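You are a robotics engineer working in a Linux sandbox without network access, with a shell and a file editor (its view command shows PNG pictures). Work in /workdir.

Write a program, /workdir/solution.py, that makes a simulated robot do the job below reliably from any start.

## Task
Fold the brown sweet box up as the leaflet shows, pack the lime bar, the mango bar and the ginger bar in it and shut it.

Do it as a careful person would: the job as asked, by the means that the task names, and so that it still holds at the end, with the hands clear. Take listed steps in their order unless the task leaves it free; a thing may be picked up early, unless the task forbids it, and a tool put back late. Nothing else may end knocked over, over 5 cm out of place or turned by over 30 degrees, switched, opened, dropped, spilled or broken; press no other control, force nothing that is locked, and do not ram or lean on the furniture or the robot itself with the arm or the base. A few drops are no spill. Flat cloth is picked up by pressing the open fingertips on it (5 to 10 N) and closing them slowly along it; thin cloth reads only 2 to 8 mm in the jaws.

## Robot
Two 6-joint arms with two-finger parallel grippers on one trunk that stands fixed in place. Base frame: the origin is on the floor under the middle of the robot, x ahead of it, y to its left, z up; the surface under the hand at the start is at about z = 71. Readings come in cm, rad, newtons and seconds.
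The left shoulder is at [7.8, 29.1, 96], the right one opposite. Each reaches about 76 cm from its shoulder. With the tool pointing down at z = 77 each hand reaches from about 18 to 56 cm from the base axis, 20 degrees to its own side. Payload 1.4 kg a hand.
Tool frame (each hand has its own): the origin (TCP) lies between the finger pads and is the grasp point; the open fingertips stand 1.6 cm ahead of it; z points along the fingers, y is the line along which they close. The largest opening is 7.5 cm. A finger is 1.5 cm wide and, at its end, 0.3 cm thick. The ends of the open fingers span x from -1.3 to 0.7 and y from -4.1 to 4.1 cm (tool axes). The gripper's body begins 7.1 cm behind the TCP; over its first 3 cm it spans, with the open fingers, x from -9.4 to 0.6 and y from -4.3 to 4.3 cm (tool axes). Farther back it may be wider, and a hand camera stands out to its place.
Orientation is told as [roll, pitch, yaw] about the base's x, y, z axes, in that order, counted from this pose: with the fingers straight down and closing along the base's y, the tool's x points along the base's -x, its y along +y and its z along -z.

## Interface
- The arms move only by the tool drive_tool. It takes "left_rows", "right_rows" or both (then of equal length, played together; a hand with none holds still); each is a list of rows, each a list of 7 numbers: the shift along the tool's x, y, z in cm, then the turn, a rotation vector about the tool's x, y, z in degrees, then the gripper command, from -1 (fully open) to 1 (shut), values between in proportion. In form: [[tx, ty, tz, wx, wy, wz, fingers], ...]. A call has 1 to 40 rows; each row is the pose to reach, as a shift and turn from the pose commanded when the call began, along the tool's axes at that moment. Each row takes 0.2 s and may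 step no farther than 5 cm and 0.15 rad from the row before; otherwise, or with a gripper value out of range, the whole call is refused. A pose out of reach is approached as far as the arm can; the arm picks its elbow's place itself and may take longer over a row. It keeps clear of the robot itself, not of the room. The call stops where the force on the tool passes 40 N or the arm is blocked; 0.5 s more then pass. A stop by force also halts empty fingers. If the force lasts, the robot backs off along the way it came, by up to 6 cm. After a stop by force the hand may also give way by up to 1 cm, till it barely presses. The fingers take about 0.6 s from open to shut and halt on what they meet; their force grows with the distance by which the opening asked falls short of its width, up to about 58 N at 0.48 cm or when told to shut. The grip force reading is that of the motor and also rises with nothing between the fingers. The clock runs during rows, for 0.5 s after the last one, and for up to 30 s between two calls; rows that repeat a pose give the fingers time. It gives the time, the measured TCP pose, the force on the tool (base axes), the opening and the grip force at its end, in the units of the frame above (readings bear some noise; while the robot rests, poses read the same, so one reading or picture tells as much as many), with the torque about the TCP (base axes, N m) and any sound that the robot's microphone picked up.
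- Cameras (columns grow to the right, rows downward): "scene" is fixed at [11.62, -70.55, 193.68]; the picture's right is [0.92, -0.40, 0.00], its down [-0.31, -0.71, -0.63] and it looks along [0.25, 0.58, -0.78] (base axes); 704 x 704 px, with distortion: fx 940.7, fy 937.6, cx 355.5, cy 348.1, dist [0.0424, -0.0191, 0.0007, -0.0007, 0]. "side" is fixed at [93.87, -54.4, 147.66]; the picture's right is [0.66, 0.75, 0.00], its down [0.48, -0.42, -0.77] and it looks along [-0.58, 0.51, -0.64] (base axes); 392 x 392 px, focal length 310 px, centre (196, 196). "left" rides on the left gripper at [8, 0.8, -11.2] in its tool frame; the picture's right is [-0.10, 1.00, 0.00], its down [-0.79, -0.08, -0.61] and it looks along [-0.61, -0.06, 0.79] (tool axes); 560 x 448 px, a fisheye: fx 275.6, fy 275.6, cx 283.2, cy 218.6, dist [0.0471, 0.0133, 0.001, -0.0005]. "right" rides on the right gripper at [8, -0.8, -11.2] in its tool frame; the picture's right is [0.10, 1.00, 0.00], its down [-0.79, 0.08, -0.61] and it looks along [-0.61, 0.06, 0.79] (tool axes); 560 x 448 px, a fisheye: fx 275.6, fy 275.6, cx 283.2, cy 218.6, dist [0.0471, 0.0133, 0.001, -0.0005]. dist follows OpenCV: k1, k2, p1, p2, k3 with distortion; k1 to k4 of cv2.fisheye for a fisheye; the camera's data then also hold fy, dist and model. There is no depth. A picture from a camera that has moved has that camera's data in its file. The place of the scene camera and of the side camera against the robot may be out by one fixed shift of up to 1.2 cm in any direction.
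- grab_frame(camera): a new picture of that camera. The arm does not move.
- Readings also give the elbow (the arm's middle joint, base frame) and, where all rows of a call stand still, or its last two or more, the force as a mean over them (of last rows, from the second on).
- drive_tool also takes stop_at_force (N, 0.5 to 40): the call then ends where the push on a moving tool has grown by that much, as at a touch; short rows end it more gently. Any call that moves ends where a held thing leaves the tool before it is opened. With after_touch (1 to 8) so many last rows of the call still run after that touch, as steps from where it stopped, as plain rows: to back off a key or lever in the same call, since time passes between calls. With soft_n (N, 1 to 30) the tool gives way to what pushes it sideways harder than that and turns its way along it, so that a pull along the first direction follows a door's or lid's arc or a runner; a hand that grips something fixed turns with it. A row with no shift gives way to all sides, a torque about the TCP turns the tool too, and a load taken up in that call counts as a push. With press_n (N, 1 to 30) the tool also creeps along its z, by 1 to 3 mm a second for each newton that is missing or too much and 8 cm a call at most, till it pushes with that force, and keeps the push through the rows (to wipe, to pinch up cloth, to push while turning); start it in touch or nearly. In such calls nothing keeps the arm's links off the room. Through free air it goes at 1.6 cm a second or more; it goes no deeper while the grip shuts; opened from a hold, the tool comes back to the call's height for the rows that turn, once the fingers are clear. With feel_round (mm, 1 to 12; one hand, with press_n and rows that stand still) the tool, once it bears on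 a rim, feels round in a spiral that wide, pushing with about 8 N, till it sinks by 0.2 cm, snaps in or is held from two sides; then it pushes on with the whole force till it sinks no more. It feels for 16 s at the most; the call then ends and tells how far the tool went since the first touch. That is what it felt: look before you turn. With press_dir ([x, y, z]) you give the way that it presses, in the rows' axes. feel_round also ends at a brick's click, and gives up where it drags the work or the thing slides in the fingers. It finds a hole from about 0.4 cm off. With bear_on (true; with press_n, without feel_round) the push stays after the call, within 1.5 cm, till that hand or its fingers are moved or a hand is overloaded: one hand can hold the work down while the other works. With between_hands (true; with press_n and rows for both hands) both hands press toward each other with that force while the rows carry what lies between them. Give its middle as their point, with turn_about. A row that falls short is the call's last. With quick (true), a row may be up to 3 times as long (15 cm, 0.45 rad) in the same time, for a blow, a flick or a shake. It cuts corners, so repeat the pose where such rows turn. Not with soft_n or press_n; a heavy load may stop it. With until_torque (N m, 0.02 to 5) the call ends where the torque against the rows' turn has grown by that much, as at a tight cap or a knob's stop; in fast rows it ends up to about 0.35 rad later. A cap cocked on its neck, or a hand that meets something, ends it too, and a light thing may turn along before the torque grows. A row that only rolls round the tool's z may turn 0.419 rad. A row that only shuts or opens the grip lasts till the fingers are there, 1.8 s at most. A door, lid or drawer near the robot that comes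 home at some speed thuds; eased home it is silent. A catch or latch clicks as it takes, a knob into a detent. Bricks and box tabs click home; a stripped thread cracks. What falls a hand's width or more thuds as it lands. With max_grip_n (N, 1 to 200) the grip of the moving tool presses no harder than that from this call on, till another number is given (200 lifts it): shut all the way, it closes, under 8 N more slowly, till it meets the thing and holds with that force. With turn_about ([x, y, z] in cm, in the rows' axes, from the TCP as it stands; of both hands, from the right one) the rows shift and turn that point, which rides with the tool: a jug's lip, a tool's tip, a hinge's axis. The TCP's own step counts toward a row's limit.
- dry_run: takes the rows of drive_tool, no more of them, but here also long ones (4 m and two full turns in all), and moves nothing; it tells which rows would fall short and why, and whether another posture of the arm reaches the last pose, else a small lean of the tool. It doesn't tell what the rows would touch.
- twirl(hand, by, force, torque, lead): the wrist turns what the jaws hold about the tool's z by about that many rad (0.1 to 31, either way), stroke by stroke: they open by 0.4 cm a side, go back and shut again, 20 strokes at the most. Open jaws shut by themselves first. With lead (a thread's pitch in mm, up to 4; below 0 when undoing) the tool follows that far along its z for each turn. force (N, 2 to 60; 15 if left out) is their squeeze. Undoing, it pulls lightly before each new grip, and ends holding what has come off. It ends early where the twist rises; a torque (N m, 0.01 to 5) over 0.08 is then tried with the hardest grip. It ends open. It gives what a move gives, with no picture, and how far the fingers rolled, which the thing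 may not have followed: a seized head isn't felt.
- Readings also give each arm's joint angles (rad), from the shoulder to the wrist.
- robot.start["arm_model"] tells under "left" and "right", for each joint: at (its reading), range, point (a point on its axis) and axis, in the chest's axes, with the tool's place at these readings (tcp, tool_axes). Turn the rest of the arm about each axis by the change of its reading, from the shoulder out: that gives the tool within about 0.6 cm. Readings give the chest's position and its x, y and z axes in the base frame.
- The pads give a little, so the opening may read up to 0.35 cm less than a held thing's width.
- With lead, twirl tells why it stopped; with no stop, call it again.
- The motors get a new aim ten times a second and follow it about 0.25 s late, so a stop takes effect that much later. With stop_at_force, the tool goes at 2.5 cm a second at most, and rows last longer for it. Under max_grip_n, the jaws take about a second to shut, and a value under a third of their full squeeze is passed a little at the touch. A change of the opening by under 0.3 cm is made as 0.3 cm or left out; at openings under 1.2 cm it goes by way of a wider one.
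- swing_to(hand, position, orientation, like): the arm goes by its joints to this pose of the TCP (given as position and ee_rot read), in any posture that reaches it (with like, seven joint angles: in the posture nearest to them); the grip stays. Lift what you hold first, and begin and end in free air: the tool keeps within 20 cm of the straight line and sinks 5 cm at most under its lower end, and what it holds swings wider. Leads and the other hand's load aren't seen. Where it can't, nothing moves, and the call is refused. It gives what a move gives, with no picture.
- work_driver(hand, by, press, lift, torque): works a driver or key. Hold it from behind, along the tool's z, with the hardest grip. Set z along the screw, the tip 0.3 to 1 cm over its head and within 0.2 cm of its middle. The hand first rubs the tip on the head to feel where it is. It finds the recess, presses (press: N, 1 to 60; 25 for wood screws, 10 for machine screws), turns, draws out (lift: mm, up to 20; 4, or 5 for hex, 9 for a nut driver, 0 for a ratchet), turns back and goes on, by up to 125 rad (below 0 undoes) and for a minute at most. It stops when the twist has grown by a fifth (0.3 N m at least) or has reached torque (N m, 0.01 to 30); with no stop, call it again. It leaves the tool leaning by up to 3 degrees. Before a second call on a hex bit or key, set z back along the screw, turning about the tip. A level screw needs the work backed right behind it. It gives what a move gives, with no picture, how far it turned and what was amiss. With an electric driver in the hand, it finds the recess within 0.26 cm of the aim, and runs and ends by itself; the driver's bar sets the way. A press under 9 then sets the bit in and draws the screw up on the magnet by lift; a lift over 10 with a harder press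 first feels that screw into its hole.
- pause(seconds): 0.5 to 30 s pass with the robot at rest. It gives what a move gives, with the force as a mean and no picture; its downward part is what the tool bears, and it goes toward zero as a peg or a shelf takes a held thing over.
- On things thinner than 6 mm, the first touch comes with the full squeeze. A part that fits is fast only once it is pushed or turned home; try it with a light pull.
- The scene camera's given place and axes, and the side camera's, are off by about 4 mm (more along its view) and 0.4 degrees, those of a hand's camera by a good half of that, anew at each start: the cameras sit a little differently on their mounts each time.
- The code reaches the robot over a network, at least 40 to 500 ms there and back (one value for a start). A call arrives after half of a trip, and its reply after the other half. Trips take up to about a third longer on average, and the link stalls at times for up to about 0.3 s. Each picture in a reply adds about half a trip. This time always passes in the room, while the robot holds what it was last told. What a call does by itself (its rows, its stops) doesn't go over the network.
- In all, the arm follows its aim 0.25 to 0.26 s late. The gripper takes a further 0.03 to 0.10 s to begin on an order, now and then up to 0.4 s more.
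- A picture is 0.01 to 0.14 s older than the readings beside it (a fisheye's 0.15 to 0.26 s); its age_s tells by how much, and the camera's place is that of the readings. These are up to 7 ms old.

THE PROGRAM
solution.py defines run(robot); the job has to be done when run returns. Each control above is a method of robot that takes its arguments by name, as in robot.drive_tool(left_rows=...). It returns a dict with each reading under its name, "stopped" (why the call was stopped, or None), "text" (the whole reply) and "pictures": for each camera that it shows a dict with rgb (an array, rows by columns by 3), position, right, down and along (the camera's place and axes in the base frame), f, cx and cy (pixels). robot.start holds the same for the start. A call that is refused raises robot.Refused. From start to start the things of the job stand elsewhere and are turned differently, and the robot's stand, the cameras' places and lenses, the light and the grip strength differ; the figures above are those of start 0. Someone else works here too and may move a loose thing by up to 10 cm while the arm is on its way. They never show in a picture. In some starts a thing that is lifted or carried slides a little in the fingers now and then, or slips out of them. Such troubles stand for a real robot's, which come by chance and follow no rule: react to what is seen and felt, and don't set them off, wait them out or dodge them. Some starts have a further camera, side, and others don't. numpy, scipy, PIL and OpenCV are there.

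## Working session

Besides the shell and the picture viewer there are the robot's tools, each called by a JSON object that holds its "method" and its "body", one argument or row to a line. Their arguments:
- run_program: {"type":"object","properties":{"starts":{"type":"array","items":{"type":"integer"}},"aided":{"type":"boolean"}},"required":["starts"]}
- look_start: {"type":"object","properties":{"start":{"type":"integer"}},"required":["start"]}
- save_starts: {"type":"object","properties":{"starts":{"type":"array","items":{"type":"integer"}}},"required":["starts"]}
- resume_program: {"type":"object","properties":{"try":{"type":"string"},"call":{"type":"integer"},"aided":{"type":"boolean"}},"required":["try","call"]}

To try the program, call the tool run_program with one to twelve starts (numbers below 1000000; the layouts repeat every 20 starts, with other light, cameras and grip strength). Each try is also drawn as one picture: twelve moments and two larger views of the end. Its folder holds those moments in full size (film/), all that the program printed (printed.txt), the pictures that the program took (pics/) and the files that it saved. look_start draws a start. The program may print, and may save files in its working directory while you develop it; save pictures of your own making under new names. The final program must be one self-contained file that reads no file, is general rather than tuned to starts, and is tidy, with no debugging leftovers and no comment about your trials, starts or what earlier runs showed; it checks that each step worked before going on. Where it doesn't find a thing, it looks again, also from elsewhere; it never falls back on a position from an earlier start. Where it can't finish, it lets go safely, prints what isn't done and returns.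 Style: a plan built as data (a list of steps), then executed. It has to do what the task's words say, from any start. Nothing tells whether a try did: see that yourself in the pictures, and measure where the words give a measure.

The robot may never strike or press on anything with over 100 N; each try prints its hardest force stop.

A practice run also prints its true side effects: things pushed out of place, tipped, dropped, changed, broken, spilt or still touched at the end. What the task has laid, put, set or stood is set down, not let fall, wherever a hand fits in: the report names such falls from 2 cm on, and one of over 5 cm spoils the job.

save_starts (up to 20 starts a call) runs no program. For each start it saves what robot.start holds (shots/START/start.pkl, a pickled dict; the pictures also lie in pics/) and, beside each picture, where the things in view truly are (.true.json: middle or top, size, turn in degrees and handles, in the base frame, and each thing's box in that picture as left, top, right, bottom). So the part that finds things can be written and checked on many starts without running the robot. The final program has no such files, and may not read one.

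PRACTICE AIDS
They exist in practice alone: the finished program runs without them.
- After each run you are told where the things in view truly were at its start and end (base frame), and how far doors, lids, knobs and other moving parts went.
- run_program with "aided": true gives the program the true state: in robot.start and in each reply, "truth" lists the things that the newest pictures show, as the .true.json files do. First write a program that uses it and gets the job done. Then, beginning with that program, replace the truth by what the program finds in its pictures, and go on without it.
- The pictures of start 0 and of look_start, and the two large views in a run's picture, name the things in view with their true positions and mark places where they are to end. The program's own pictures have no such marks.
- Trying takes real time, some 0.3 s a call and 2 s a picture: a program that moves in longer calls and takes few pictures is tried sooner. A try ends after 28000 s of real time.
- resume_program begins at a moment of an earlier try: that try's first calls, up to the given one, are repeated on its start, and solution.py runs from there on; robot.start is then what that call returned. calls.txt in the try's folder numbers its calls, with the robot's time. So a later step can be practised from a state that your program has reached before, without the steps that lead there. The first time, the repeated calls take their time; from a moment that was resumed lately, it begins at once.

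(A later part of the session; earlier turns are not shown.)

View /workdir/v/a.png

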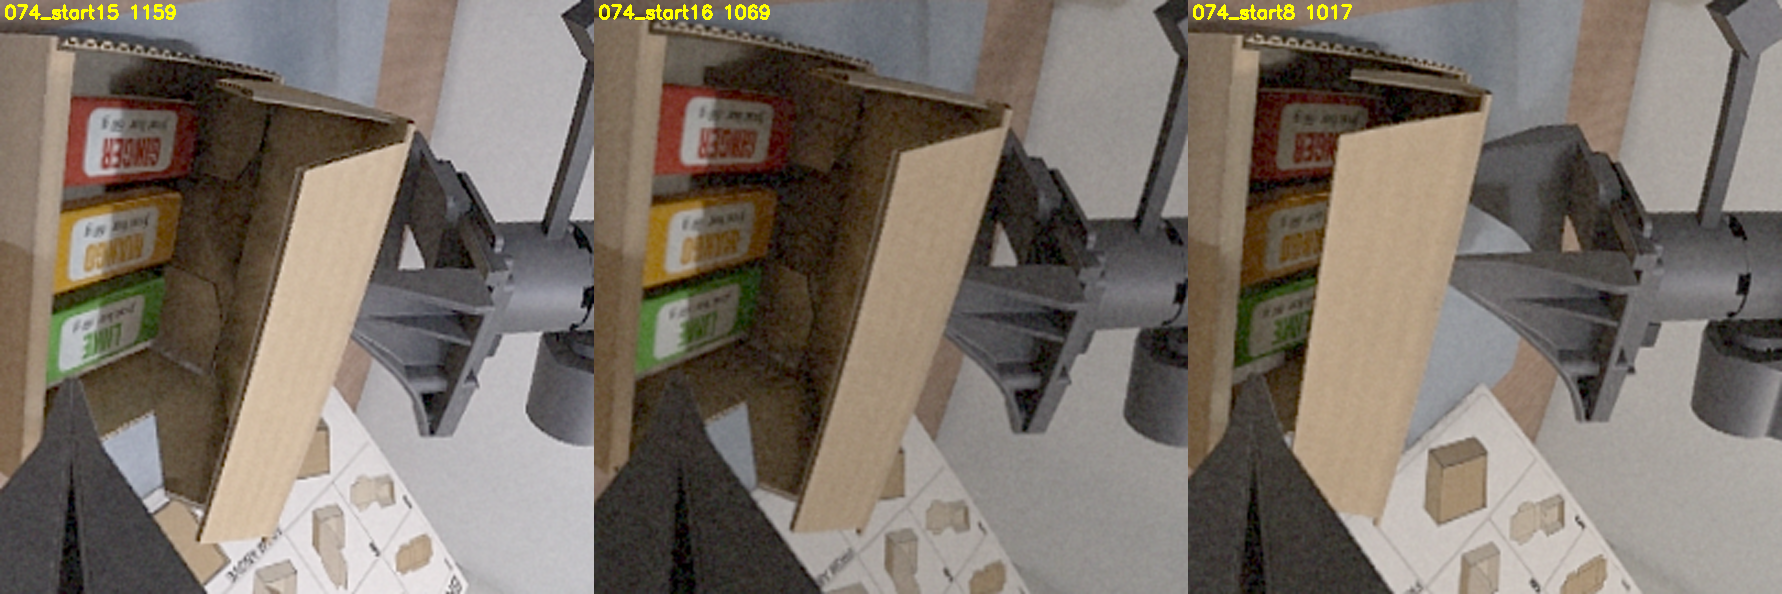

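```bash
cd /workdir; for s in 12 14 5; do echo "#### $s"; dev/st.sh 074_start$s up lift | head -22 | cut -c1-330; done; for s in 1 7 8 10 13 15 16 17; do echo "#### $s";  dev/st.sh 074_start$s up lift | grep -o "#[0-9]*r ([^)]*)[^#]*iw [0-9~/]*\|true {[^}]*}" | sed -E 's/\([^)]*\)//; s/true //' | tr '\n' ' ' | cut -c1-330; echo; done
```

```text
#### 12

== up @396 t=914.4
 r. force [-0.49 3.78 -1.51] miss [-0.13 0.14 0.09] #403 true {}
 force [-0.6 5.38 -2.06] miss [-0.08 0.97 0.28] #405 true {}
 force [-0.6 5.47 -1.9 ] miss [-0.05 1.8 0.43] #406 true {}
 force [-0.72 5.58 -1.62] miss [-0.08 2.61 0.4 ] #408 true {iw: 22.5}
 force [-0.74 5.54 -1.71] miss [-0.07 3.2 0.01] #409 true {}
 force [-0.7 5.36 -2.06] miss [-0.09 3.55 -0.56] #411 true {iw: 33.1}
 r tip [0.09 -16.55 1.66] gap 0.0 #411 true {iw: 33.1}
 #415r (39.4 17.6 -10) iw 50~12/24
 #418r (39.4 17.6 -10) iw 23/24
 force [-0.05 -0.33 0.21] miss [0.15 0.02 -0.04] #422 true {}
 force [-0.11 -0.35 0.53] miss [-0.05 -0.14 -0.05] #423 true {}
 force [-0.14 -0.38 0.39] miss [-0.01 0.02 0.14] #425 true {}
 force [-0.31 -0.8 1.25] miss [-0.06 0.03 0.24] #427 true {}
 force [-0.31 -0.99 0.81] miss [-0.16 -0.08 -0.03] #429 true {}
 force [-0.19 -0.25 -0.07] miss [0. -0.02 0. ] #431 true {}
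 r tip [-0. -9.93 1.9 ] gap 0.0 #431 true {}
 #435r (39.5 17.6 -10) iw 85~12/24
 #438r (39.4 17.6 -10) iw 85~12/24
 force [0.19 -0.95 0.71] miss [0.13 0.03 0.04] #443 true {iw: 24.5}
 force [-0.25 -0.32 0.45] miss [-0.07 -0.03 0.13] #445 true {iw: 24.5}
#### 14

== up @459 t=1036.5
 r. force [-1.24 5.11 -2.19] miss [-0.22 0.22 0.1 ] #468 true {}
 force [-0.57 5.31 -2.17] miss [-0.18 1.06 0.18] #471 true {}
 force [-0.55 5.34 -2.12] miss [-0.16 1.75 0.22] #472 true {}
 force [-0.82 5.6 -1.54] miss [-0.21 2.54 0.32] #475 true {}
 force [-0.73 5.44 -1.91] miss [-0.17 3.01 -0.19] #477 true {}
 force [-0.76 5.48 -1.82] miss [-0.21 3.49 -0.46] #478 true {iw: 32.6}
 r tip [0.21 -16.5 1.56] gap 0.0 #478 true {iw: 32.6}
 #482r (39.4 17.9 -8) iw 50~12/24
 #485r (39.5 17.8 -8) iw 22/24
 force [-0.34 0.9 -0.64] miss [-0.13 -0.08 -0.08] #489 true {}
 force [-0.17 1.05 -0.21] miss [0.16 -0.03 0.09] #490 true {}
 force [-0.12 1.49 -1.11] miss [0.06 0. 0.05] #492 true {}
 force [-0.2 -0.17 1.15] miss [0.17 -0.04 0.1 ] #495 true {}
 force [-0.39 1.02 -0.57] miss [0.01 -0.01 0.06] #497 true {}
 force [-0.31 0.63 -0.31] miss [0.1 0.06 0.13] #499 true {}
 r tip [-0.1 -10.01 1.77] gap 0.08 #499 true {}
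 #503r (39.6 17.8 -8) iw 85~12/25
 #506r (39.4 17.9 -8) iw 85~12/25
 force [-0.25 0.8 -0.27] miss [0.08 -0.13 -0.2 ] #510 true {iw: 24.6}
 force [-0.37 0.53 0.18] miss [-0.01 0.05 0.22] #512 true {iw: 24.6}
#### 5

== up @429 t=843.7
 #432r (42.6 18.8 -5) lfe 92/-7
 force [0.25 -0.82 1.04] miss [-0.03 -0.3 0.01] #438 true {lfe: -6.9}
 force [0.35 3.62 -1.75] miss [0.05 0.32 0.13] #442 true {lfe: -6.9}
 force [0.5 4.16 -3.33] miss [0.06 0.12 -0.5 ] #444 true {iw: 50.2, wt: 3.9, lfe: -6.9}
 force [0.35 3.79 -3.56] miss [0.06 0.31 -1.02] #446 true {iw: 60.5, wt: 5.2, lfe: -6.9}
 force [0.14 0.32 1.1 ] miss [-0.11 -0. 0.25] #450 true {iw: 77.2, wt: 7.9, fw: 4.9, lfe: -6.9}
 crease inner wall: right hand cannot reach [42. 6. 74.] #459l (42.6 18.8 -4) lfe 95/-8
 #462l (42.6 18.7 -5) lfe 95/-8 iw 37~2/45
 #470l (40.6 17.5 -10) lfe 94/-8 iw 39/45
 #473l (40.6 17.6 -10) lfe 95/-8 iw 40/45
 hold l tip [0.39 1.83 0.46] gap 0.0 #478r (40.6 17.7 -10) lfe 94/-8
 force [0.43 -1.41 1.08] miss [-0.02 -0.22 0.01] #483 true {lfe: -7.8}
 force [-0.11 4.18 -3.35] miss [0.05 0.51 -0.06] #487 true {iw: 48.4, lfe: -7.8}
 force [0.71 -0.58 2.38] miss [0.02 -0.01 0.2 ] #491 true {iw: 65.9, wt: 5.6, fw: 4.3, lfe: -7.8}
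 force [-0.1 1.34 -1.83] miss [-0.12 -0.03 0.02] #495 true {iw: 82.4, wt: 6.8, lfe: -7.8}
 force [-0.18 1.17 -1.63] miss [-0.08 -0.11 0.04] #496 true {iw: 93.7, wt: 8.7, lfe: -7.8}
 r tip [0.08 -12.9 1.06] gap 0.0 #496 true {iw: 93.7, wt: 8.7, lfe: -7.8}
 #500r (40.6 17.7 -10) lfe 93/-8 iw 50~12/53
 #503r (40.7 17.7 -10) lfe 92/-8
 force [0.18 -1.25 0.77] miss [-0.04 -0.09 -0.03] #508 true {lfe: -7.8}
#### 1
{} {iw: 42.2} {iw: 53.5, wt: 5.9} {iw: 59.1, wt: 6.5} {iw: 82.1, wt: 7.1} {iw: 87.5, wt: 8.5} {iw: 87.5, wt: 8.5} #757r  iw 50~12/50 {iw: 53.7} {iw: 61.2} {iw: 77.1, wt: 6.2} {iw: 99.4, wt: 9.6, fw: 10.1} {iw: 121.5, wt: 9.6} {iw: 141.0, wt: 8.9} {iw: 141.0, wt: 8.9} #777r  iw 77/82 

#### 7
{} {} {iw: 52.2, wt: 5.3} {iw: 54.3, wt: 4.5} {iw: 85.6, wt: 7.3} {iw: 94.5, wt: 8.0} {iw: 94.5, wt: 8.0} #439r  iw 50~12/54 {} {iw: 65.6} {iw: 82.9, wt: 5.6} {iw: 100.5, wt: 9.1, fw: 9.8} {iw: 125.1, wt: 9.2} {iw: 144.9, wt: 8.2} {iw: 144.9, wt: 8.2} #459r  iw 78/84 

#### 8
{} {iw: 42.7, wt: 4.2} {iw: 48.3, wt: 5.0} {iw: 60.9, wt: 6.3} {iw: 82.5, wt: 8.1} {iw: 90.8, wt: 8.3} {iw: 90.8, wt: 8.3} #465r  iw 50~12/52 {} {iw: 60.0} {iw: 77.4, wt: 5.7, fw: 5.6} {iw: 102.6, wt: 9.3, fw: 7.5} {iw: 127.7, wt: 7.7} {iw: 146.2, wt: 7.7} {iw: 146.2, wt: 7.7} #486r  iw 79/86 

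#### 10
{} {} {iw: 33.7} {} {iw: 86.4, wt: 4.4} {iw: 90.1, wt: 5.2} {iw: 90.1, wt: 5.2} #445r  iw 50~12/54 #448r  iw 53/54 {iw: 67.1} {iw: 79.4, wt: 4.4} {iw: 98.5, wt: 7.1, fw: 5.3} {iw: 118.3, wt: 8.9} {iw: 135.4, wt: 8.8} {iw: 135.4, wt: 8.8} #465r  iw 76/78 

#### 13
{} {} {iw: 54.1, wt: 5.2} {iw: 55.4, wt: 3.9} {iw: 79.7, wt: 7.6} {iw: 88.6, wt: 8.0} {iw: 88.6, wt: 8.0} #480r  iw 50~12/51 {iw: 54.1} {iw: 62.9} {iw: 78.8, wt: 6.3} {iw: 99.3, wt: 9.2, fw: 9.4} {iw: 118.4, wt: 9.3} {iw: 143.4, wt: 8.2} {iw: 143.4, wt: 8.2} #503r  lbe 100/96 iw 79/84 

#### 15
{} {iw: 34.6} {iw: 37.1} {iw: 40.0} {iw: 44.9} {iw: 101.1} {iw: 101.1} #444r  iw 50~12/71 #447r  iw 68~2/71 {iw: 74.7} {iw: 90.5} {iw: 107.4, wt: 4.6} {iw: 128.4, wt: 6.6} {iw: 149.6, wt: 7.3} {iw: 149.6, wt: 7.3} #467r  iw 87/88 

#### 16
{iw: 36.7} {iw: 42.5} {iw: 51.2, wt: 4.4} {iw: 65.5, wt: 7.1} {iw: 83.0, wt: 8.8} {iw: 92.0, wt: 8.7} {iw: 92.0, wt: 8.7} #420r  iw 50~12/53 #423r  iw 54/53 {iw: 70.1} {iw: 80.8, wt: 6.1, fw: 6.2} {iw: 101.1, wt: 9.1, fw: 8.0} {iw: 128.1, wt: 8.8} {iw: 142.6, wt: 8.5} {iw: 142.6, wt: 8.5} #442r  iw 80/83 

#### 17
{} {} {iw: 23.7} {} {iw: 32.6} {iw: 95.5} {iw: 95.5} #476r  lbe 89/85 iw 50~12/75 #479r  lbe 89/85 iw 69/75 {iw: 74.6} {iw: 86.4} {iw: 108.1} {iw: 123.3, wt: 5.2} {iw: 142.9, wt: 6.3} {iw: 142.9, wt: 6.3} #495r  iw 78/84 
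```

```bash
cd /workdir; wc -l src/*; cat src/o_shut.py; cat src/m_lid.py
```

```text
    76 src/a_geo.py
   212 src/b_arm.py
   131 src/c_box.py
   253 src/d_fit.py
   146 src/e_world.py
   253 src/f_rig.py
   237 src/h_pliers.py
    74 src/j_slide.py
    81 src/k_ears.py
   254 src/l_front.py
    85 src/m_lid.py
   201 src/n_bars.py
    91 src/o_shut.py
   105 src/p_plan.py
  2199 total


# ---------------------------------------------------------------- shutting the box

TUCKED = 106


def on_flap(world, R, lid, flap, push=0.0):
    """Shut fingertips on the outer face of the lid's flap."""
    point, _, normal = world.spot('lid flap', 2.9, changed={'lid': lid, 'lid flap': flap})
    return Way(point - 0.35 * normal, R, 0, push * normal)


def tuck_in(rig):
    """The left hand lowers the lid and backs the box up, while the right one pushes the flap in behind the front wall."""
    world, across = rig.world, rig.world.axes[:, 1]
    arc = [(58, 12, 11.5, 0.6), (72, 15, 10.5, 1), (86, 20, 9.5, 1.5), (90, 35, 8, 1.8), (90, 50, 6.2, 2.2), (90, 62, 6, 2.4)]

    def strokes(flip, tilt):
        return [[facing(world, flip, y, z, tilt) for y, z in ((-10, 6), (-7.7, 3.5), (-11, 4), (-11, 10), (-5.7, 5.5))]]

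    def backing(lid, push, against):
        way = behind_lid(world, lower[0].R, OPEN, 89, lid, 9, push)
        return way.moved(force=way.force - against * across)

    rig.travel('right', plan_front(rig, strokes, 'the front wall')[0][0], over=8)
    fence, = rig.approach('right', lambda: plan_front(rig, strokes, 'the front wall'))
    rig.move('right', fence[1:2], speed=1.0, max_grip_n=10)
    down, lower = rig.approach('left', lambda: plan_lid(rig, arc, OPEN))
    rig.move('left', down, speed=1.5)
    rig.move('left', lower, speed=1.0)
    left, right = rig.guide('left', lower[-1:], 2, speed=0.8), np.zeros(3)
    rig.move('right', fence[2:4], speed=1.5)
    world.stir(0.3, 1)
    world.expect('back wall', 89, 1)
    world.expect('lid', 63, 6)
    rig.look('right')
    start, rest = world.angle('lid'), world.angle('lid flap')
    rig.move('right', [on_flap(world, fence[0].R, start, rest - 25)], speed=1.2)
    steps = [(start, flap) for flap in np.linspace(rest + 5, TUCKED, 5)] + [(lid, TUCKED) for lid in np.linspace(start, 74.5, 5)[1:]]
    for lid, flap in steps:
        force = np.clip(flap - rest, 5, 38) / 6
        right = rig.guide('right', [on_flap(world, fence[0].R, lid, flap, force)], 4, right, speed=0.7)
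        left = rig.guide('left', [backing(lid, 2.4, 0.6 * force)], 4, left, speed=0.7)
    rig.guide('left', [backing(79, 4, 3)], 5, left, speed=0.7)
    rig.move('left', [backing(79, 4, 0)], speed=1.0)
    here = Way(*rig.arms['right'].pose(), 0)
    rig.move('right', [here.moved(-height * here.R[:, 2]) for height in (1, 5)], speed=1.0)
    rig.lift_off('left', 7)
    world.stir(0.5, 2)
    world.expect('back wall', 85, 3)
    world.expect('lid flap', 94, 5)
    rig.measure('right', 'lid', 82, 6)
    rig.park('left')


def press_lid(rig):
    """Presses the lid home by its front edge."""
    world = rig.world

    def strokes(flip, tilt):
        _, y, z = world.local(world.spot('lid', 11.8)[0])
        return [[facing(world, flip, y, z + 2.5, tilt), facing(world, flip, -4.4, 4.95, tilt, press=3)]]

    ways, = rig.approach('right', lambda: plan_front(rig, strokes, 'the lid'))
    rig.move('right', ways, speed=0.8, max_grip_n=10)
    rig.insist('right', ways[-1], -EZ, 12)
    where(rig, 'right', 'pressed'); peek(rig, 'right')  # DEV
    rig.wait(4)
    rig.lift_off('right', 7)
    rig.wait(3)
    world.stir(0.3, 1)
    world.expect('back wall', 87.5, 1)
    world.expect('lid flap', 87, 2)
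    rig.measure('right', 'lid', 92, 5)


def shut_box(rig):
    world = rig.world

    def lowered():
        return world.angle('back wall') + world.angle('lid')

    for _ in range(3):
        if lowered() < 160:
            tuck_in(rig)
        if lowered() >= 160:
            press_lid(rig)
        if lowered() > 175 and world.doubt('lid') < 4:
            return
    raise Failed('the lid does not stay shut')


# ---------------------------------------------------------------- the lid

LID_LENGTH = 13.3


def lift_lid(rig):
    """Takes the near wing by its faces and swings the lid up by it till the back wall's crease gives."""
    world = rig.world

    def holding(flip, lean, angle, gap=0.0, lift=0.0):
        point, out, normal = world.spot('left lid wing', 1.4, 1.0, {'back wall': angle})
        _, along, up = world.spot('lid', 0, changed={'back wall': angle})
        return Way(point, frame(-out * cos(lean) - along * sin(lean), flip * normal), gap, lift * up)

    def plan():
        start, options = world.angle('back wall'), []
        for flip in (1, -1):
            for lean in (28, 20, 12):
                around = holding(flip, lean, start, 3.5)
                lift = [holding(flip, lean, angle, 0, np.interp(angle, (start, start + 20), (0, 2.3))) for angle in np.linspace(start, 44, 9)]
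                if around.clearance(world.rims(['left lid wing'])) > 0.2:
                    options.append((lift[::4], 0.003 * lean, ([around.moved(-6 * around.R[:, 2]), around], lift)))
        return rig.choose('left', options, 'the lid')

    def act(down, lift):
        rig.move('left', down, speed=1.5, max_grip_n=18)
        rig.move('left', lift[:1], rest=6)
        rig.move('left', lift[1:], speed=0.8, spin=0.06)
        rig.wait(4)
        rig.move('left', [way.moved(force=(0, 0, 0)) for way in lift[-2:4:-1]], speed=1.0, spin=0.06)
        rig.move('left', [Way(*rig.arms['left'].pose(), 3.5)], rest=3)
        rig.lift_off('left', 6)
        world.stir(0.5)
        world.expect('back wall', 19, 8)
        world.expect('lid', 0, 6)

    rig.achieve('left', plan, act, lambda: world.beyond('back wall', 13), 'the lid does not come up')


def behind_lid(world, R, gap, back, lid, radius, push=0.0):
    """The upper fingertip on the lid as it stands at these angles; an open lower one stays behind the back wall."""
    lower = -gap * R[:, 1] * np.sign(R[2, 1])
    if gap > 0 and lid > 20:
        radius = min(radius, (lower @ world.axes[:, 1] - 0.1) / sin(lid))
    point, out, normal = world.spot('lid', radius, changed={'back wall': back, 'lid': lid})
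    fingers = FINGERS @ R.T
    reach = (fingers[fingers @ out < LID_LENGTH - radius] @ normal).max() + HALF_CARD
    return Way(point - reach * normal + lower / 2, R, gap, push * normal, point)


def plan_lid(rig, arc, gap=0.0):
    """Ways that bring the left fingers behind the lid, and push it along an arc of (back wall, lid, radius, push)."""
    world, options = rig.world, []
    back, lid = world.angle('back wall'), world.angle('lid')
    edge, _, normal = world.spot('lid', LID_LENGTH)
    for tilt in (38, 33) if gap else (48, 42, 36):
        for azimuth in (-90, -75, -60):
            for roll in (-90,) if gap else (-135, -110, -90):
                R = leaning(world.yaw + azimuth, tilt, roll)
                near = behind_lid(world, R, gap, back, lid, 12).moved(-1.2 * normal)
                far = near.moved(max(0, (edge - near.at) @ world.axes[:, 1] + 1.8) * world.axes[:, 1] + EZ)
                push = [behind_lid(world, R, gap, *step) for step in arc if step[0] + step[1] > back + lid + 5 or step is arc[-1]]
                if (np.vstack([FINGERS, HAND_POINTS[2:]]) @ R.T + near.tip)[:, 2].min() > world.origin[2] + 0.8:
                    options.append(([far, near] + push[::2], 0.003 * tilt - 0.001 * azimuth - 0.0005 * abs(roll + 90), ([far, near], push)))
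    return rig.choose('left', options, 'the lid')


def raise_back(rig):
    """Pushes the lid from behind till the back wall stands and the lid's own crease has given."""
    world = rig.world
    arc = [(25, 0, 11.5, 0.5), (37, 0, 10.5, 1), (50, 2, 9, 1.5), (65, 4, 8, 2.5), (78, 6, 7.5, 3), (90, 10, 7.5, 3.5), (90, 25, 7.5, 3.5)]

    def act(down, push):
        rig.move('left', down, speed=1.5, max_grip_n=10)
        rig.move('left', push, speed=1.0)
        peek(rig, 'right')  # DEV
        rig.wait(4)
        rig.move('left', [way.moved(force=(0, 0, 0)) for way in push[::-1]] + down[::-1], speed=1.5)
        world.stir(0.5)
        world.expect('back wall', 46, 8)
        world.expect('lid', 10, 8)

    rig.achieve('left', lambda: plan_lid(rig, arc), act, lambda: world.beyond('back wall', 38), 'the back wall does not stay up')
```

```bash
cd /workdir; cat src/f_rig.py; cat src/p_plan.py
```

```text
# ---------------------------------------------------------------- moving and looking

class Rig:
    """Moves the hands in true coordinates and keeps the filter up to date."""

    def __init__(self, robot):
        self.robot = robot
        self.arms = {hand: Arm(robot.start, hand) for hand in HANDS}
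        self.world = World(self.arms)
        self.clicks, self.holds, self.view, self.place, self.packed = 0, {}, None, None, []

    def take(self, reply):
        for arm in self.arms.values():
            arm.read(reply)
        self.clicks += str(reply.get('heard', '')).count('click')
        return reply

    def wait(self, seconds):
        self.take(self.robot.pause(seconds=seconds))

    def picture(self, hand):
        return self.take(self.robot.grab_frame(camera=hand))['pictures'][hand]

    def here(self, hand):
        arm = self.arms[hand]
        return Way(*arm.aimed()[1:], arm.gap)

    def track(self, arm, ways, speed, spin):
        """The joint commands, openings, expected readings and loads, row by row."""
        true, tip, R = arm.aimed()
        last, rows = (arm.aim + arm.load / STIFFNESS, arm.gap, arm.aim, arm.load), []
        for way in ways:
            count = int(np.linalg.norm(way.tip - tip) / 3) + 1 if way.straight else 1
            spun, gap, load = log_rot(way.R @ R.T), last[1], last[3]
            for s in np.arange(1, count + 1) / count:
                part = Way(tip + s * (way.tip - tip), exp_rot(s * spun) @ R, 0, way.force)
                part.at = part.tip + way.at - way.tip
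                true, aim, wanted, miss = arm.plan(part, true if way.straight else arm.seed(way.tip))
                if miss > 0.5:
                    raise Failed(f'the {arm.name} hand cannot reach {np.round(part.tip)}')
                wanted = load + s * (wanted - load)
                goal = (aim + wanted / STIFFNESS, gap + s * (way.gap - gap), aim, wanted)
                rows += self.between(arm, last, goal, speed, spin)
                last = goal
            tip, R = way.tip, way.R
        aim = arm.aim
        for k, row in enumerate(rows):
            arm.drag, aim = np.clip(arm.drag + (row[2] - aim) / np.radians(0.3), -1, 1), row[2]
            rows[k] = (row[0] + arm.drag * FRICTION - SAG, *row[1:])
        return rows

    @staticmethod
    def between(arm, a, b, speed, spin):
        poses = [arm.chain(a[0] + s * (b[0] - a[0]))[:2] for s in np.linspace(0, 1, 7)]
        steps = [max(np.linalg.norm(p[0] - o[0]) / speed, np.linalg.norm(log_rot(p[1] @ o[1].T)) / spin)
                 for o, p in zip(poses, poses[1:])]
        count = int(6 * max(steps)) + 1
        return [tuple(u + (v - u) * s for u, v in zip(a, b)) for s in np.arange(1, count + 1) / count]

    def send(self, arm, rows, options):
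        tip0, R0 = arm.chain(arm.command)[:2]
        sent = []
        for command, gap, _, _ in rows:
            tip, R = arm.chain(command)[:2]
            shift = (tip - TIP * R[:, 2] - tip0 + TIP * R0[:, 2]) @ R0
            grip = np.clip(1 - 2 * gap / OPEN, -1, 1)
            sent.append([float(v) for v in (*shift, *np.degrees(log_rot(R0.T @ R)), grip)])
        reply = self.take(self.robot.drive_tool(**{arm.name + '_rows': sent}, **options))
        arm.command, arm.gap, arm.aim, arm.load = rows[-1]
        return reply

    def move(self, hand, ways, speed=3.0, spin=0.11, rest=1, hitches=3, **options):
        """Takes a hand along the ways, going on after so many stops at card leaving a pad. Tells whether it got through."""
        arm = self.arms[hand]
        rows = self.track(arm, ways, speed, spin)
        rows += rows[-1:] * rest
        while rows:
            reply = self.send(arm, rows[:40], options)
            if not reply['stopped'] and not any('out of reach' in key for key in reply):
                rows = rows[40:]
                continue
            self.recover(hand, reply)
            slip = re.search(r'row (\d+).*left the tool', reply['stopped'] or '')
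            if not slip or hitches == 0:
                return False
            rows, hitches = rows[min(int(slip[1]), len(rows)) - 1:], hitches - 1
            rows[:1] = self.between(arm, (arm.command, arm.opening, arm.aim, arm.load), rows[0], 1.5, spin)
        return True

    def recover(self, hand, reply):
        """A stop takes the push off both hands. Puts it back on one that holds the box down."""
        other = OTHER[hand]
        self.arms[hand].anchor()
        hold = self.holds.pop(other, None)
        if hold is None:
            self.arms[other].adrift = True
            return
        if np.linalg.norm(reply[other + '_wrist_force']) < 0.4 * np.linalg.norm(hold.force):
            self.arms[other].anchor()
            self.move(other, [hold.moved(force=(0, 0, 0)), hold], speed=1.0)
        self.holds[other] = hold

    def travel(self, hand, way, over=None):
        """Takes a hand to a pose over the top of the box, or else over a given height above the table."""
        arm, here = self.arms[hand], self.here(hand)
        clear = max(self.world.top(), self.world.origin[2] + 2.6) + 1.5 if over is None else self.world.origin[2] + over
        near = np.linalg.norm((way.tip - here.tip)[:2]) < 2 and np.linalg.norm(log_rot(way.R @ here.R.T)) < 0.2
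        if near and not arm.adrift:
            self.move(hand, [way])
            return
        for height in clear + np.arange(0, 13, 3):
            up, above = (arm.within_reach(w.moved(EZ * max(0, height - w.tip[2]), force=(0, 0, 0))) for w in (here, way))
            a, b = arm.plan(up, arm.aimed()[0])[0], arm.plan(above, arm.seed(above.tip))[0]
            poses = [arm.chain(a + s * (b - a))[:2] for s in np.linspace(0, 1, 12)]
            if min((HAND_POINTS @ R.T + tip)[:, 2].min() for tip, R in poses) + arm.errors[18] > clear - 1.2:
                break
        above.straight = False
        self.move(hand, [up, above, way], rest=1 + 2 * arm.adrift)
        for _ in range(3):
            if not arm.adrift and np.abs(arm.q - arm.aim).max() < 0.04:
                break
            arm.command, arm.aim, arm.adrift = arm.command + arm.q - arm.aim, arm.q.copy(), False
            self.move(hand, [way])

    def park(self, hand):
        """Takes a hand out of the other's way."""
        arm = self.arms[hand]
        azimuth = 25 * np.sign(arm.points[0, 1])
        tip = np.r_[arm.points[0, :2] + 24 * np.array([cos(azimuth), sin(azimuth)]), 96]
        if np.linalg.norm(arm.pose()[0] - tip) > 4:
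            self.travel(hand, Way(tip, leaning(azimuth, 0, 0), OPEN))

    def choose(self, hand, options, what, coming=None):
        """The best of several (ways to check, bonus, result) that the arm can reach, clear of the other's ways."""
        arm, now, balls = self.arms[hand], self.here(hand).R, self.arms[OTHER[hand]].room(coming)
        best = (-np.inf, None)
        for ways, bonus, result in sorted(options, key=lambda option: -option[1]):
            bonus -= 0.02 * np.linalg.norm(log_rot(ways[0].R @ now.T))
            if 0.15 + bonus > best[0]:
                room = arm.margin(ways, balls)
                if room > 0.02 and min(room, 0.15) + bonus > best[0]:
                    best = (min(room, 0.15) + bonus, result)
        if best[1] is None:
            raise Failed(f'the {hand} hand cannot reach {what}')
        return best[1]

    def insist(self, hand, way, direction, most):
        """Pushes harder along a direction till the fingertips have got to their place. Gives the way with that push."""
        arm = self.arms[hand]
        for _ in range(3):
            short = (way.tip - arm.pose()[0]) @ direction
            J = direction @ arm.jacobian(arm.q)[:3]
            push = np.clip(way.force @ direction + short / (0.01 * J @ (J / STIFFNESS)), 0, most)
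            if short < 0.12 or push < way.force @ direction + 0.2:
                break
            way = way.moved(force=way.force + (push - way.force @ direction) * direction)
            self.move(hand, [way], speed=0.5)
        return way

    def guide(self, hand, ways, most, more=(0, 0, 0), **options):
        """Takes a hand along the ways, adding the push that keeps the fingertips on them. Gives that push."""
        arm, more = self.arms[hand], np.array(more, float)
        for way in ways:
            for _ in range(4):
                arrived = self.move(hand, [way.moved(force=way.force + more)], **options)
                miss, J = way.tip - arm.pose()[0], arm.jacobian(arm.q)[:3]
                if arrived:
                    before, more = more, more + np.linalg.solve(0.01 * J @ (J / STIFFNESS).T, miss)
                    more /= max(1, np.linalg.norm(more) / most)
                    if np.linalg.norm(miss) < 0.25 or np.linalg.norm(more - before) < 0.2:
                        break
            print('      force', (way.force + more) @ self.world.axes, 'miss', miss @ self.world.axes, end=''); peek(self, hand)  # DEV
        return more

    def lift_off(self, hand, height=5.0):
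        """Takes the push off a hand where it has got to, so that it drags nothing along, and draws it back."""
        here = Way(*self.arms[hand].pose(), self.arms[hand].gap)
        self.holds.pop(hand, None)
        self.move(hand, [here.moved(0.3 * EZ)], speed=1.5, rest=0)
        for back in (-here.R[:, 2], EZ):
            if self.move(hand, [self.arms[hand].within_reach(here.moved(0.3 * EZ + height * back))], speed=2.0):
                return

    def look(self, hand):
        for _ in range(4):
            before = self.arms[hand].q
            self.wait(0.5)
            if np.abs(self.arms[hand].q - before).max() < 0.004:
                break
        self.view = self.world.view(hand, self.picture(hand))
        return self.world.update(hand, self.view)

    def measure(self, hand, panel, angle, spread):
        """Looks for a crease's angle near what is expected, and else at any angle."""
        for allowed in (spread, 40):
            self.world.expect(panel, angle, allowed)
            if self.look(hand) and self.world.doubt(panel) < 4:
                return
        self.world.expect(panel, angle, spread)

    def suppose(self, hand, cases, spread):
        """Takes, of several sets of the creases' angles, the one that the last view bears out best."""
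        def merit(case):
            for panel, angle in case.items():
                self.world.expect(panel, angle, spread)
            return self.world.fit(hand, self.view)[0].merit

        merit(max(cases, key=merit))
        self.world.update(hand, self.view)

    def survey(self, hand):
        """Looks for the box from above, from one place after another."""
        arm = self.arms[hand]
        for x, y, height, roll in ((0, 3, 17, 0), (-4, -6, 20, 35), (-4, 10, 20, -35), (-8, 2, 24, 0)):
            middle = self.world.origin + (x, y, 0)
            azimuth = heading(middle - arm.points[0])
            reach = min(np.linalg.norm((middle - arm.points[0])[:2]) - 6, 44)
            tip = np.r_[arm.points[0, :2] + reach * np.array([cos(azimuth), sin(azimuth)]), middle[2] + height]
            tip[2] = max(tip[2], self.world.top() + 3)
            views = [Way(tip, leaning(azimuth, tilt, roll), OPEN) for tilt in (0, 10, 20, 30)]
            self.travel(hand, self.choose(hand, [([way], -0.03 * k, way) for k, way in enumerate(views)], 'a view of the box'))
            if self.look(hand):
                return
        raise Failed('the box is not to be seen')

    def approach(self, hand, plan, done=lambda: False):
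        """Goes to the first way of a plan and looks, till the plan stays the same. Gives it, or None if the job is done."""
        ways = plan()
        for _ in range(5):
            first = ways[0][0]
            self.travel(hand, first)
            if not self.look(hand):
                self.survey(hand)
                first = self.here(hand)
            if done():
                return None
            ways = plan()
            if np.linalg.norm(ways[0][0].tip - first.tip) < 2 and np.linalg.norm(log_rot(ways[0][0].R @ first.R.T)) < 0.15:
                return ways
        raise Failed('the box does not stay where it is seen')

    def achieve(self, hand, plan, act, done, what, tries=4):
        """Repeats an action, planned anew from a fresh look each time, till a look shows that it has worked."""
        for _ in range(tries):
            ways = self.approach(hand, plan, done)
            if ways is None:
                return
            act(*ways)
            if self.look(hand) and done():
                return
        raise Failed(what)


# ---------------------------------------------------------------- the plan

def find_box(rig):
    rig.world.update('left', rig.world.view('left', rig.robot.start['pictures']['left']))
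    rig.survey('left')


Place = namedtuple('Place', 'x y yaw slack twist', defaults=(2.2, 6))
Hold = namedtuple('Hold', 'y azimuth tilt roll force')
Step = namedtuple('Step', 'what hand action arguments place hold', defaults=((), None, None))

IN_REACH, FOR_SIDES, FOR_FRONT = Place(45.2, 17.5, 0, 2.8, 90), Place(40.5, 17.5, -10), Place(42.3, 10.5, -10, 1.6)
FOR_WING, FOR_LID = Place(40, 10.5, -10), Place(42, 11.5, -13)
FROM_FRONT, BY_MIDDLE = Hold(-4, 65, 36, 90, 12), Hold(1, 75, 36, 90, 14)
FROM_BEHIND, FAR_BEHIND = Hold(2.5, -90, 33, 180, 20), Hold(4.2, -90, 38, 180, 14)

# Each step: the hand that works, where the box has to stand for it, and how the other hand holds its base down.
PLAN = [
    Step('find the blank', 'left', find_box),
    Step('fold the left side up', 'left', fold_flap, ('left side', 68, 138), IN_REACH),
    Step('press the left side over', 'left', press_side, ('left side', 153), FOR_SIDES),
    Step('start the crease of the inner wall', 'left', fold_flap, ('inner wall', 24, 56), FOR_SIDES),
    Step('fold the right side up', 'left', fold_flap, ('right side', 68, 138), FOR_SIDES),
    Step('press the right side over', 'left', press_side, ('right side', 142), FOR_SIDES),
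    Step('look with the right hand', 'right', Rig.survey, ('right',), FOR_SIDES),
    Step('fold the left back ear in', 'left', fold_ear, ('left', 'left back ear'), FOR_SIDES, FROM_FRONT),
    Step('fold the right back ear in', 'left', fold_ear, ('left', 'right back ear'), FOR_SIDES, FROM_FRONT),
    Step('fold the left front ear in', 'right', fold_ear, ('right', 'left front ear'), FOR_SIDES, FROM_BEHIND),
    Step('fold the right front ear in', 'right', fold_ear, ('right', 'right front ear'), FOR_SIDES, FROM_BEHIND),
    Step('crease the inner wall', 'right', crease_inner_wall, (), FOR_SIDES, FROM_BEHIND),
    Step('crease the front wall', 'right', crease_front_wall, (), FOR_SIDES, FROM_BEHIND),
    Step('fold the front wall up', 'right', raise_front, (), FOR_SIDES, FROM_BEHIND),
    Step('stand the right side upright', 'left', press_side, ('right side', 90), FOR_FRONT),
    Step('roll the front wall into its slots', 'right', latch_front, (), FOR_FRONT, FAR_BEHIND),
    Step('fold the right wing in', 'left', fold_flap, ('right lid wing', 85, 166), FOR_WING),
    Step('fold the left wing in', 'left', fold_flap, ('left lid wing', 85, 166), FOR_LID),
    Step('fold the flap of the lid in', 'left', fold_flap, ('lid flap', 54, 113), FOR_LID),
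    Step('crease the back wall', 'left', lift_lid, (), FOR_LID, BY_MIDDLE),
    Step('fold the back wall up', 'left', raise_back, (), FOR_LID, BY_MIDDLE),
    Step('pack the lime bar', 'right', pack_bar, ('lime', 4.4), FOR_LID),
    Step('pack the mango bar', 'right', pack_bar, ('mango', 0), FOR_LID),
    Step('pack the ginger bar', 'right', pack_bar, ('ginger', -4.4), FOR_LID),
    Step('shut the box', 'right', shut_box, (), FOR_LID),
]


def prepare(rig, step, before):
    """Brings the box to its place for a step, and the idle hand to its post."""
    idle = OTHER[step.hand]
    if rig.holds and step.hold == before.hold:
        return
    for holder in list(rig.holds):
        rig.park(OTHER[holder])
        rig.lift_off(holder, 9)
    if rig.place:
        place_box(rig)
    if step.hold:
        rig.park(step.hand)
        hold_down(rig, idle, *step.hold)
    else:
        rig.park(idle)


def clear_hands(rig):
    """Lets go of the card, draws both hands back and parks them."""
    for hand in sorted(HANDS, key=lambda hand: hand in rig.holds):
        arm = rig.arms[hand]
        with suppress(Failed, rig.robot.Refused):
            if arm.grip > 2 and arm.opening > 0.2:
                rig.move(hand, [Way(*arm.pose(), min(arm.opening + 2, OPEN))], rest=3)
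            if arm.pose()[0][2] < rig.world.origin[2] + 6:
                rig.lift_off(hand, 8)
        rig.holds.pop(hand, None)
        with suppress(Failed, rig.robot.Refused):
            rig.park(hand)


def carry_out(rig, step, before):
    """Does a step. After a failure it clears the hands, looks at the box anew and sets it straight. Tells whether it worked."""
    rig.place = step.place
    for attempt in range(3):
        try:
            if attempt > 0:
                rig.world.stir(1, 4, 3)
                rig.survey('left')
                rig.place = step.place and step.place._replace(slack=0.6 * step.place.slack, twist=0.7 * step.place.twist)
            prepare(rig, step, before)
            step.action(rig, *step.arguments)
            return True
        except (Failed, rig.robot.Refused) as trouble:
            print(f'{step.what}: {trouble}')
            clear_hands(rig)
    return False


def run(robot):
    rig = Rig(robot)
    for number, step in enumerate(PLAN):
        if not carry_out(rig, step, PLAN[number - 1]):
            print('Not done:', '; '.join(left.what for left in PLAN[number:]))
            return
        print('Done:', step.what)
    clear_hands(rig)
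```

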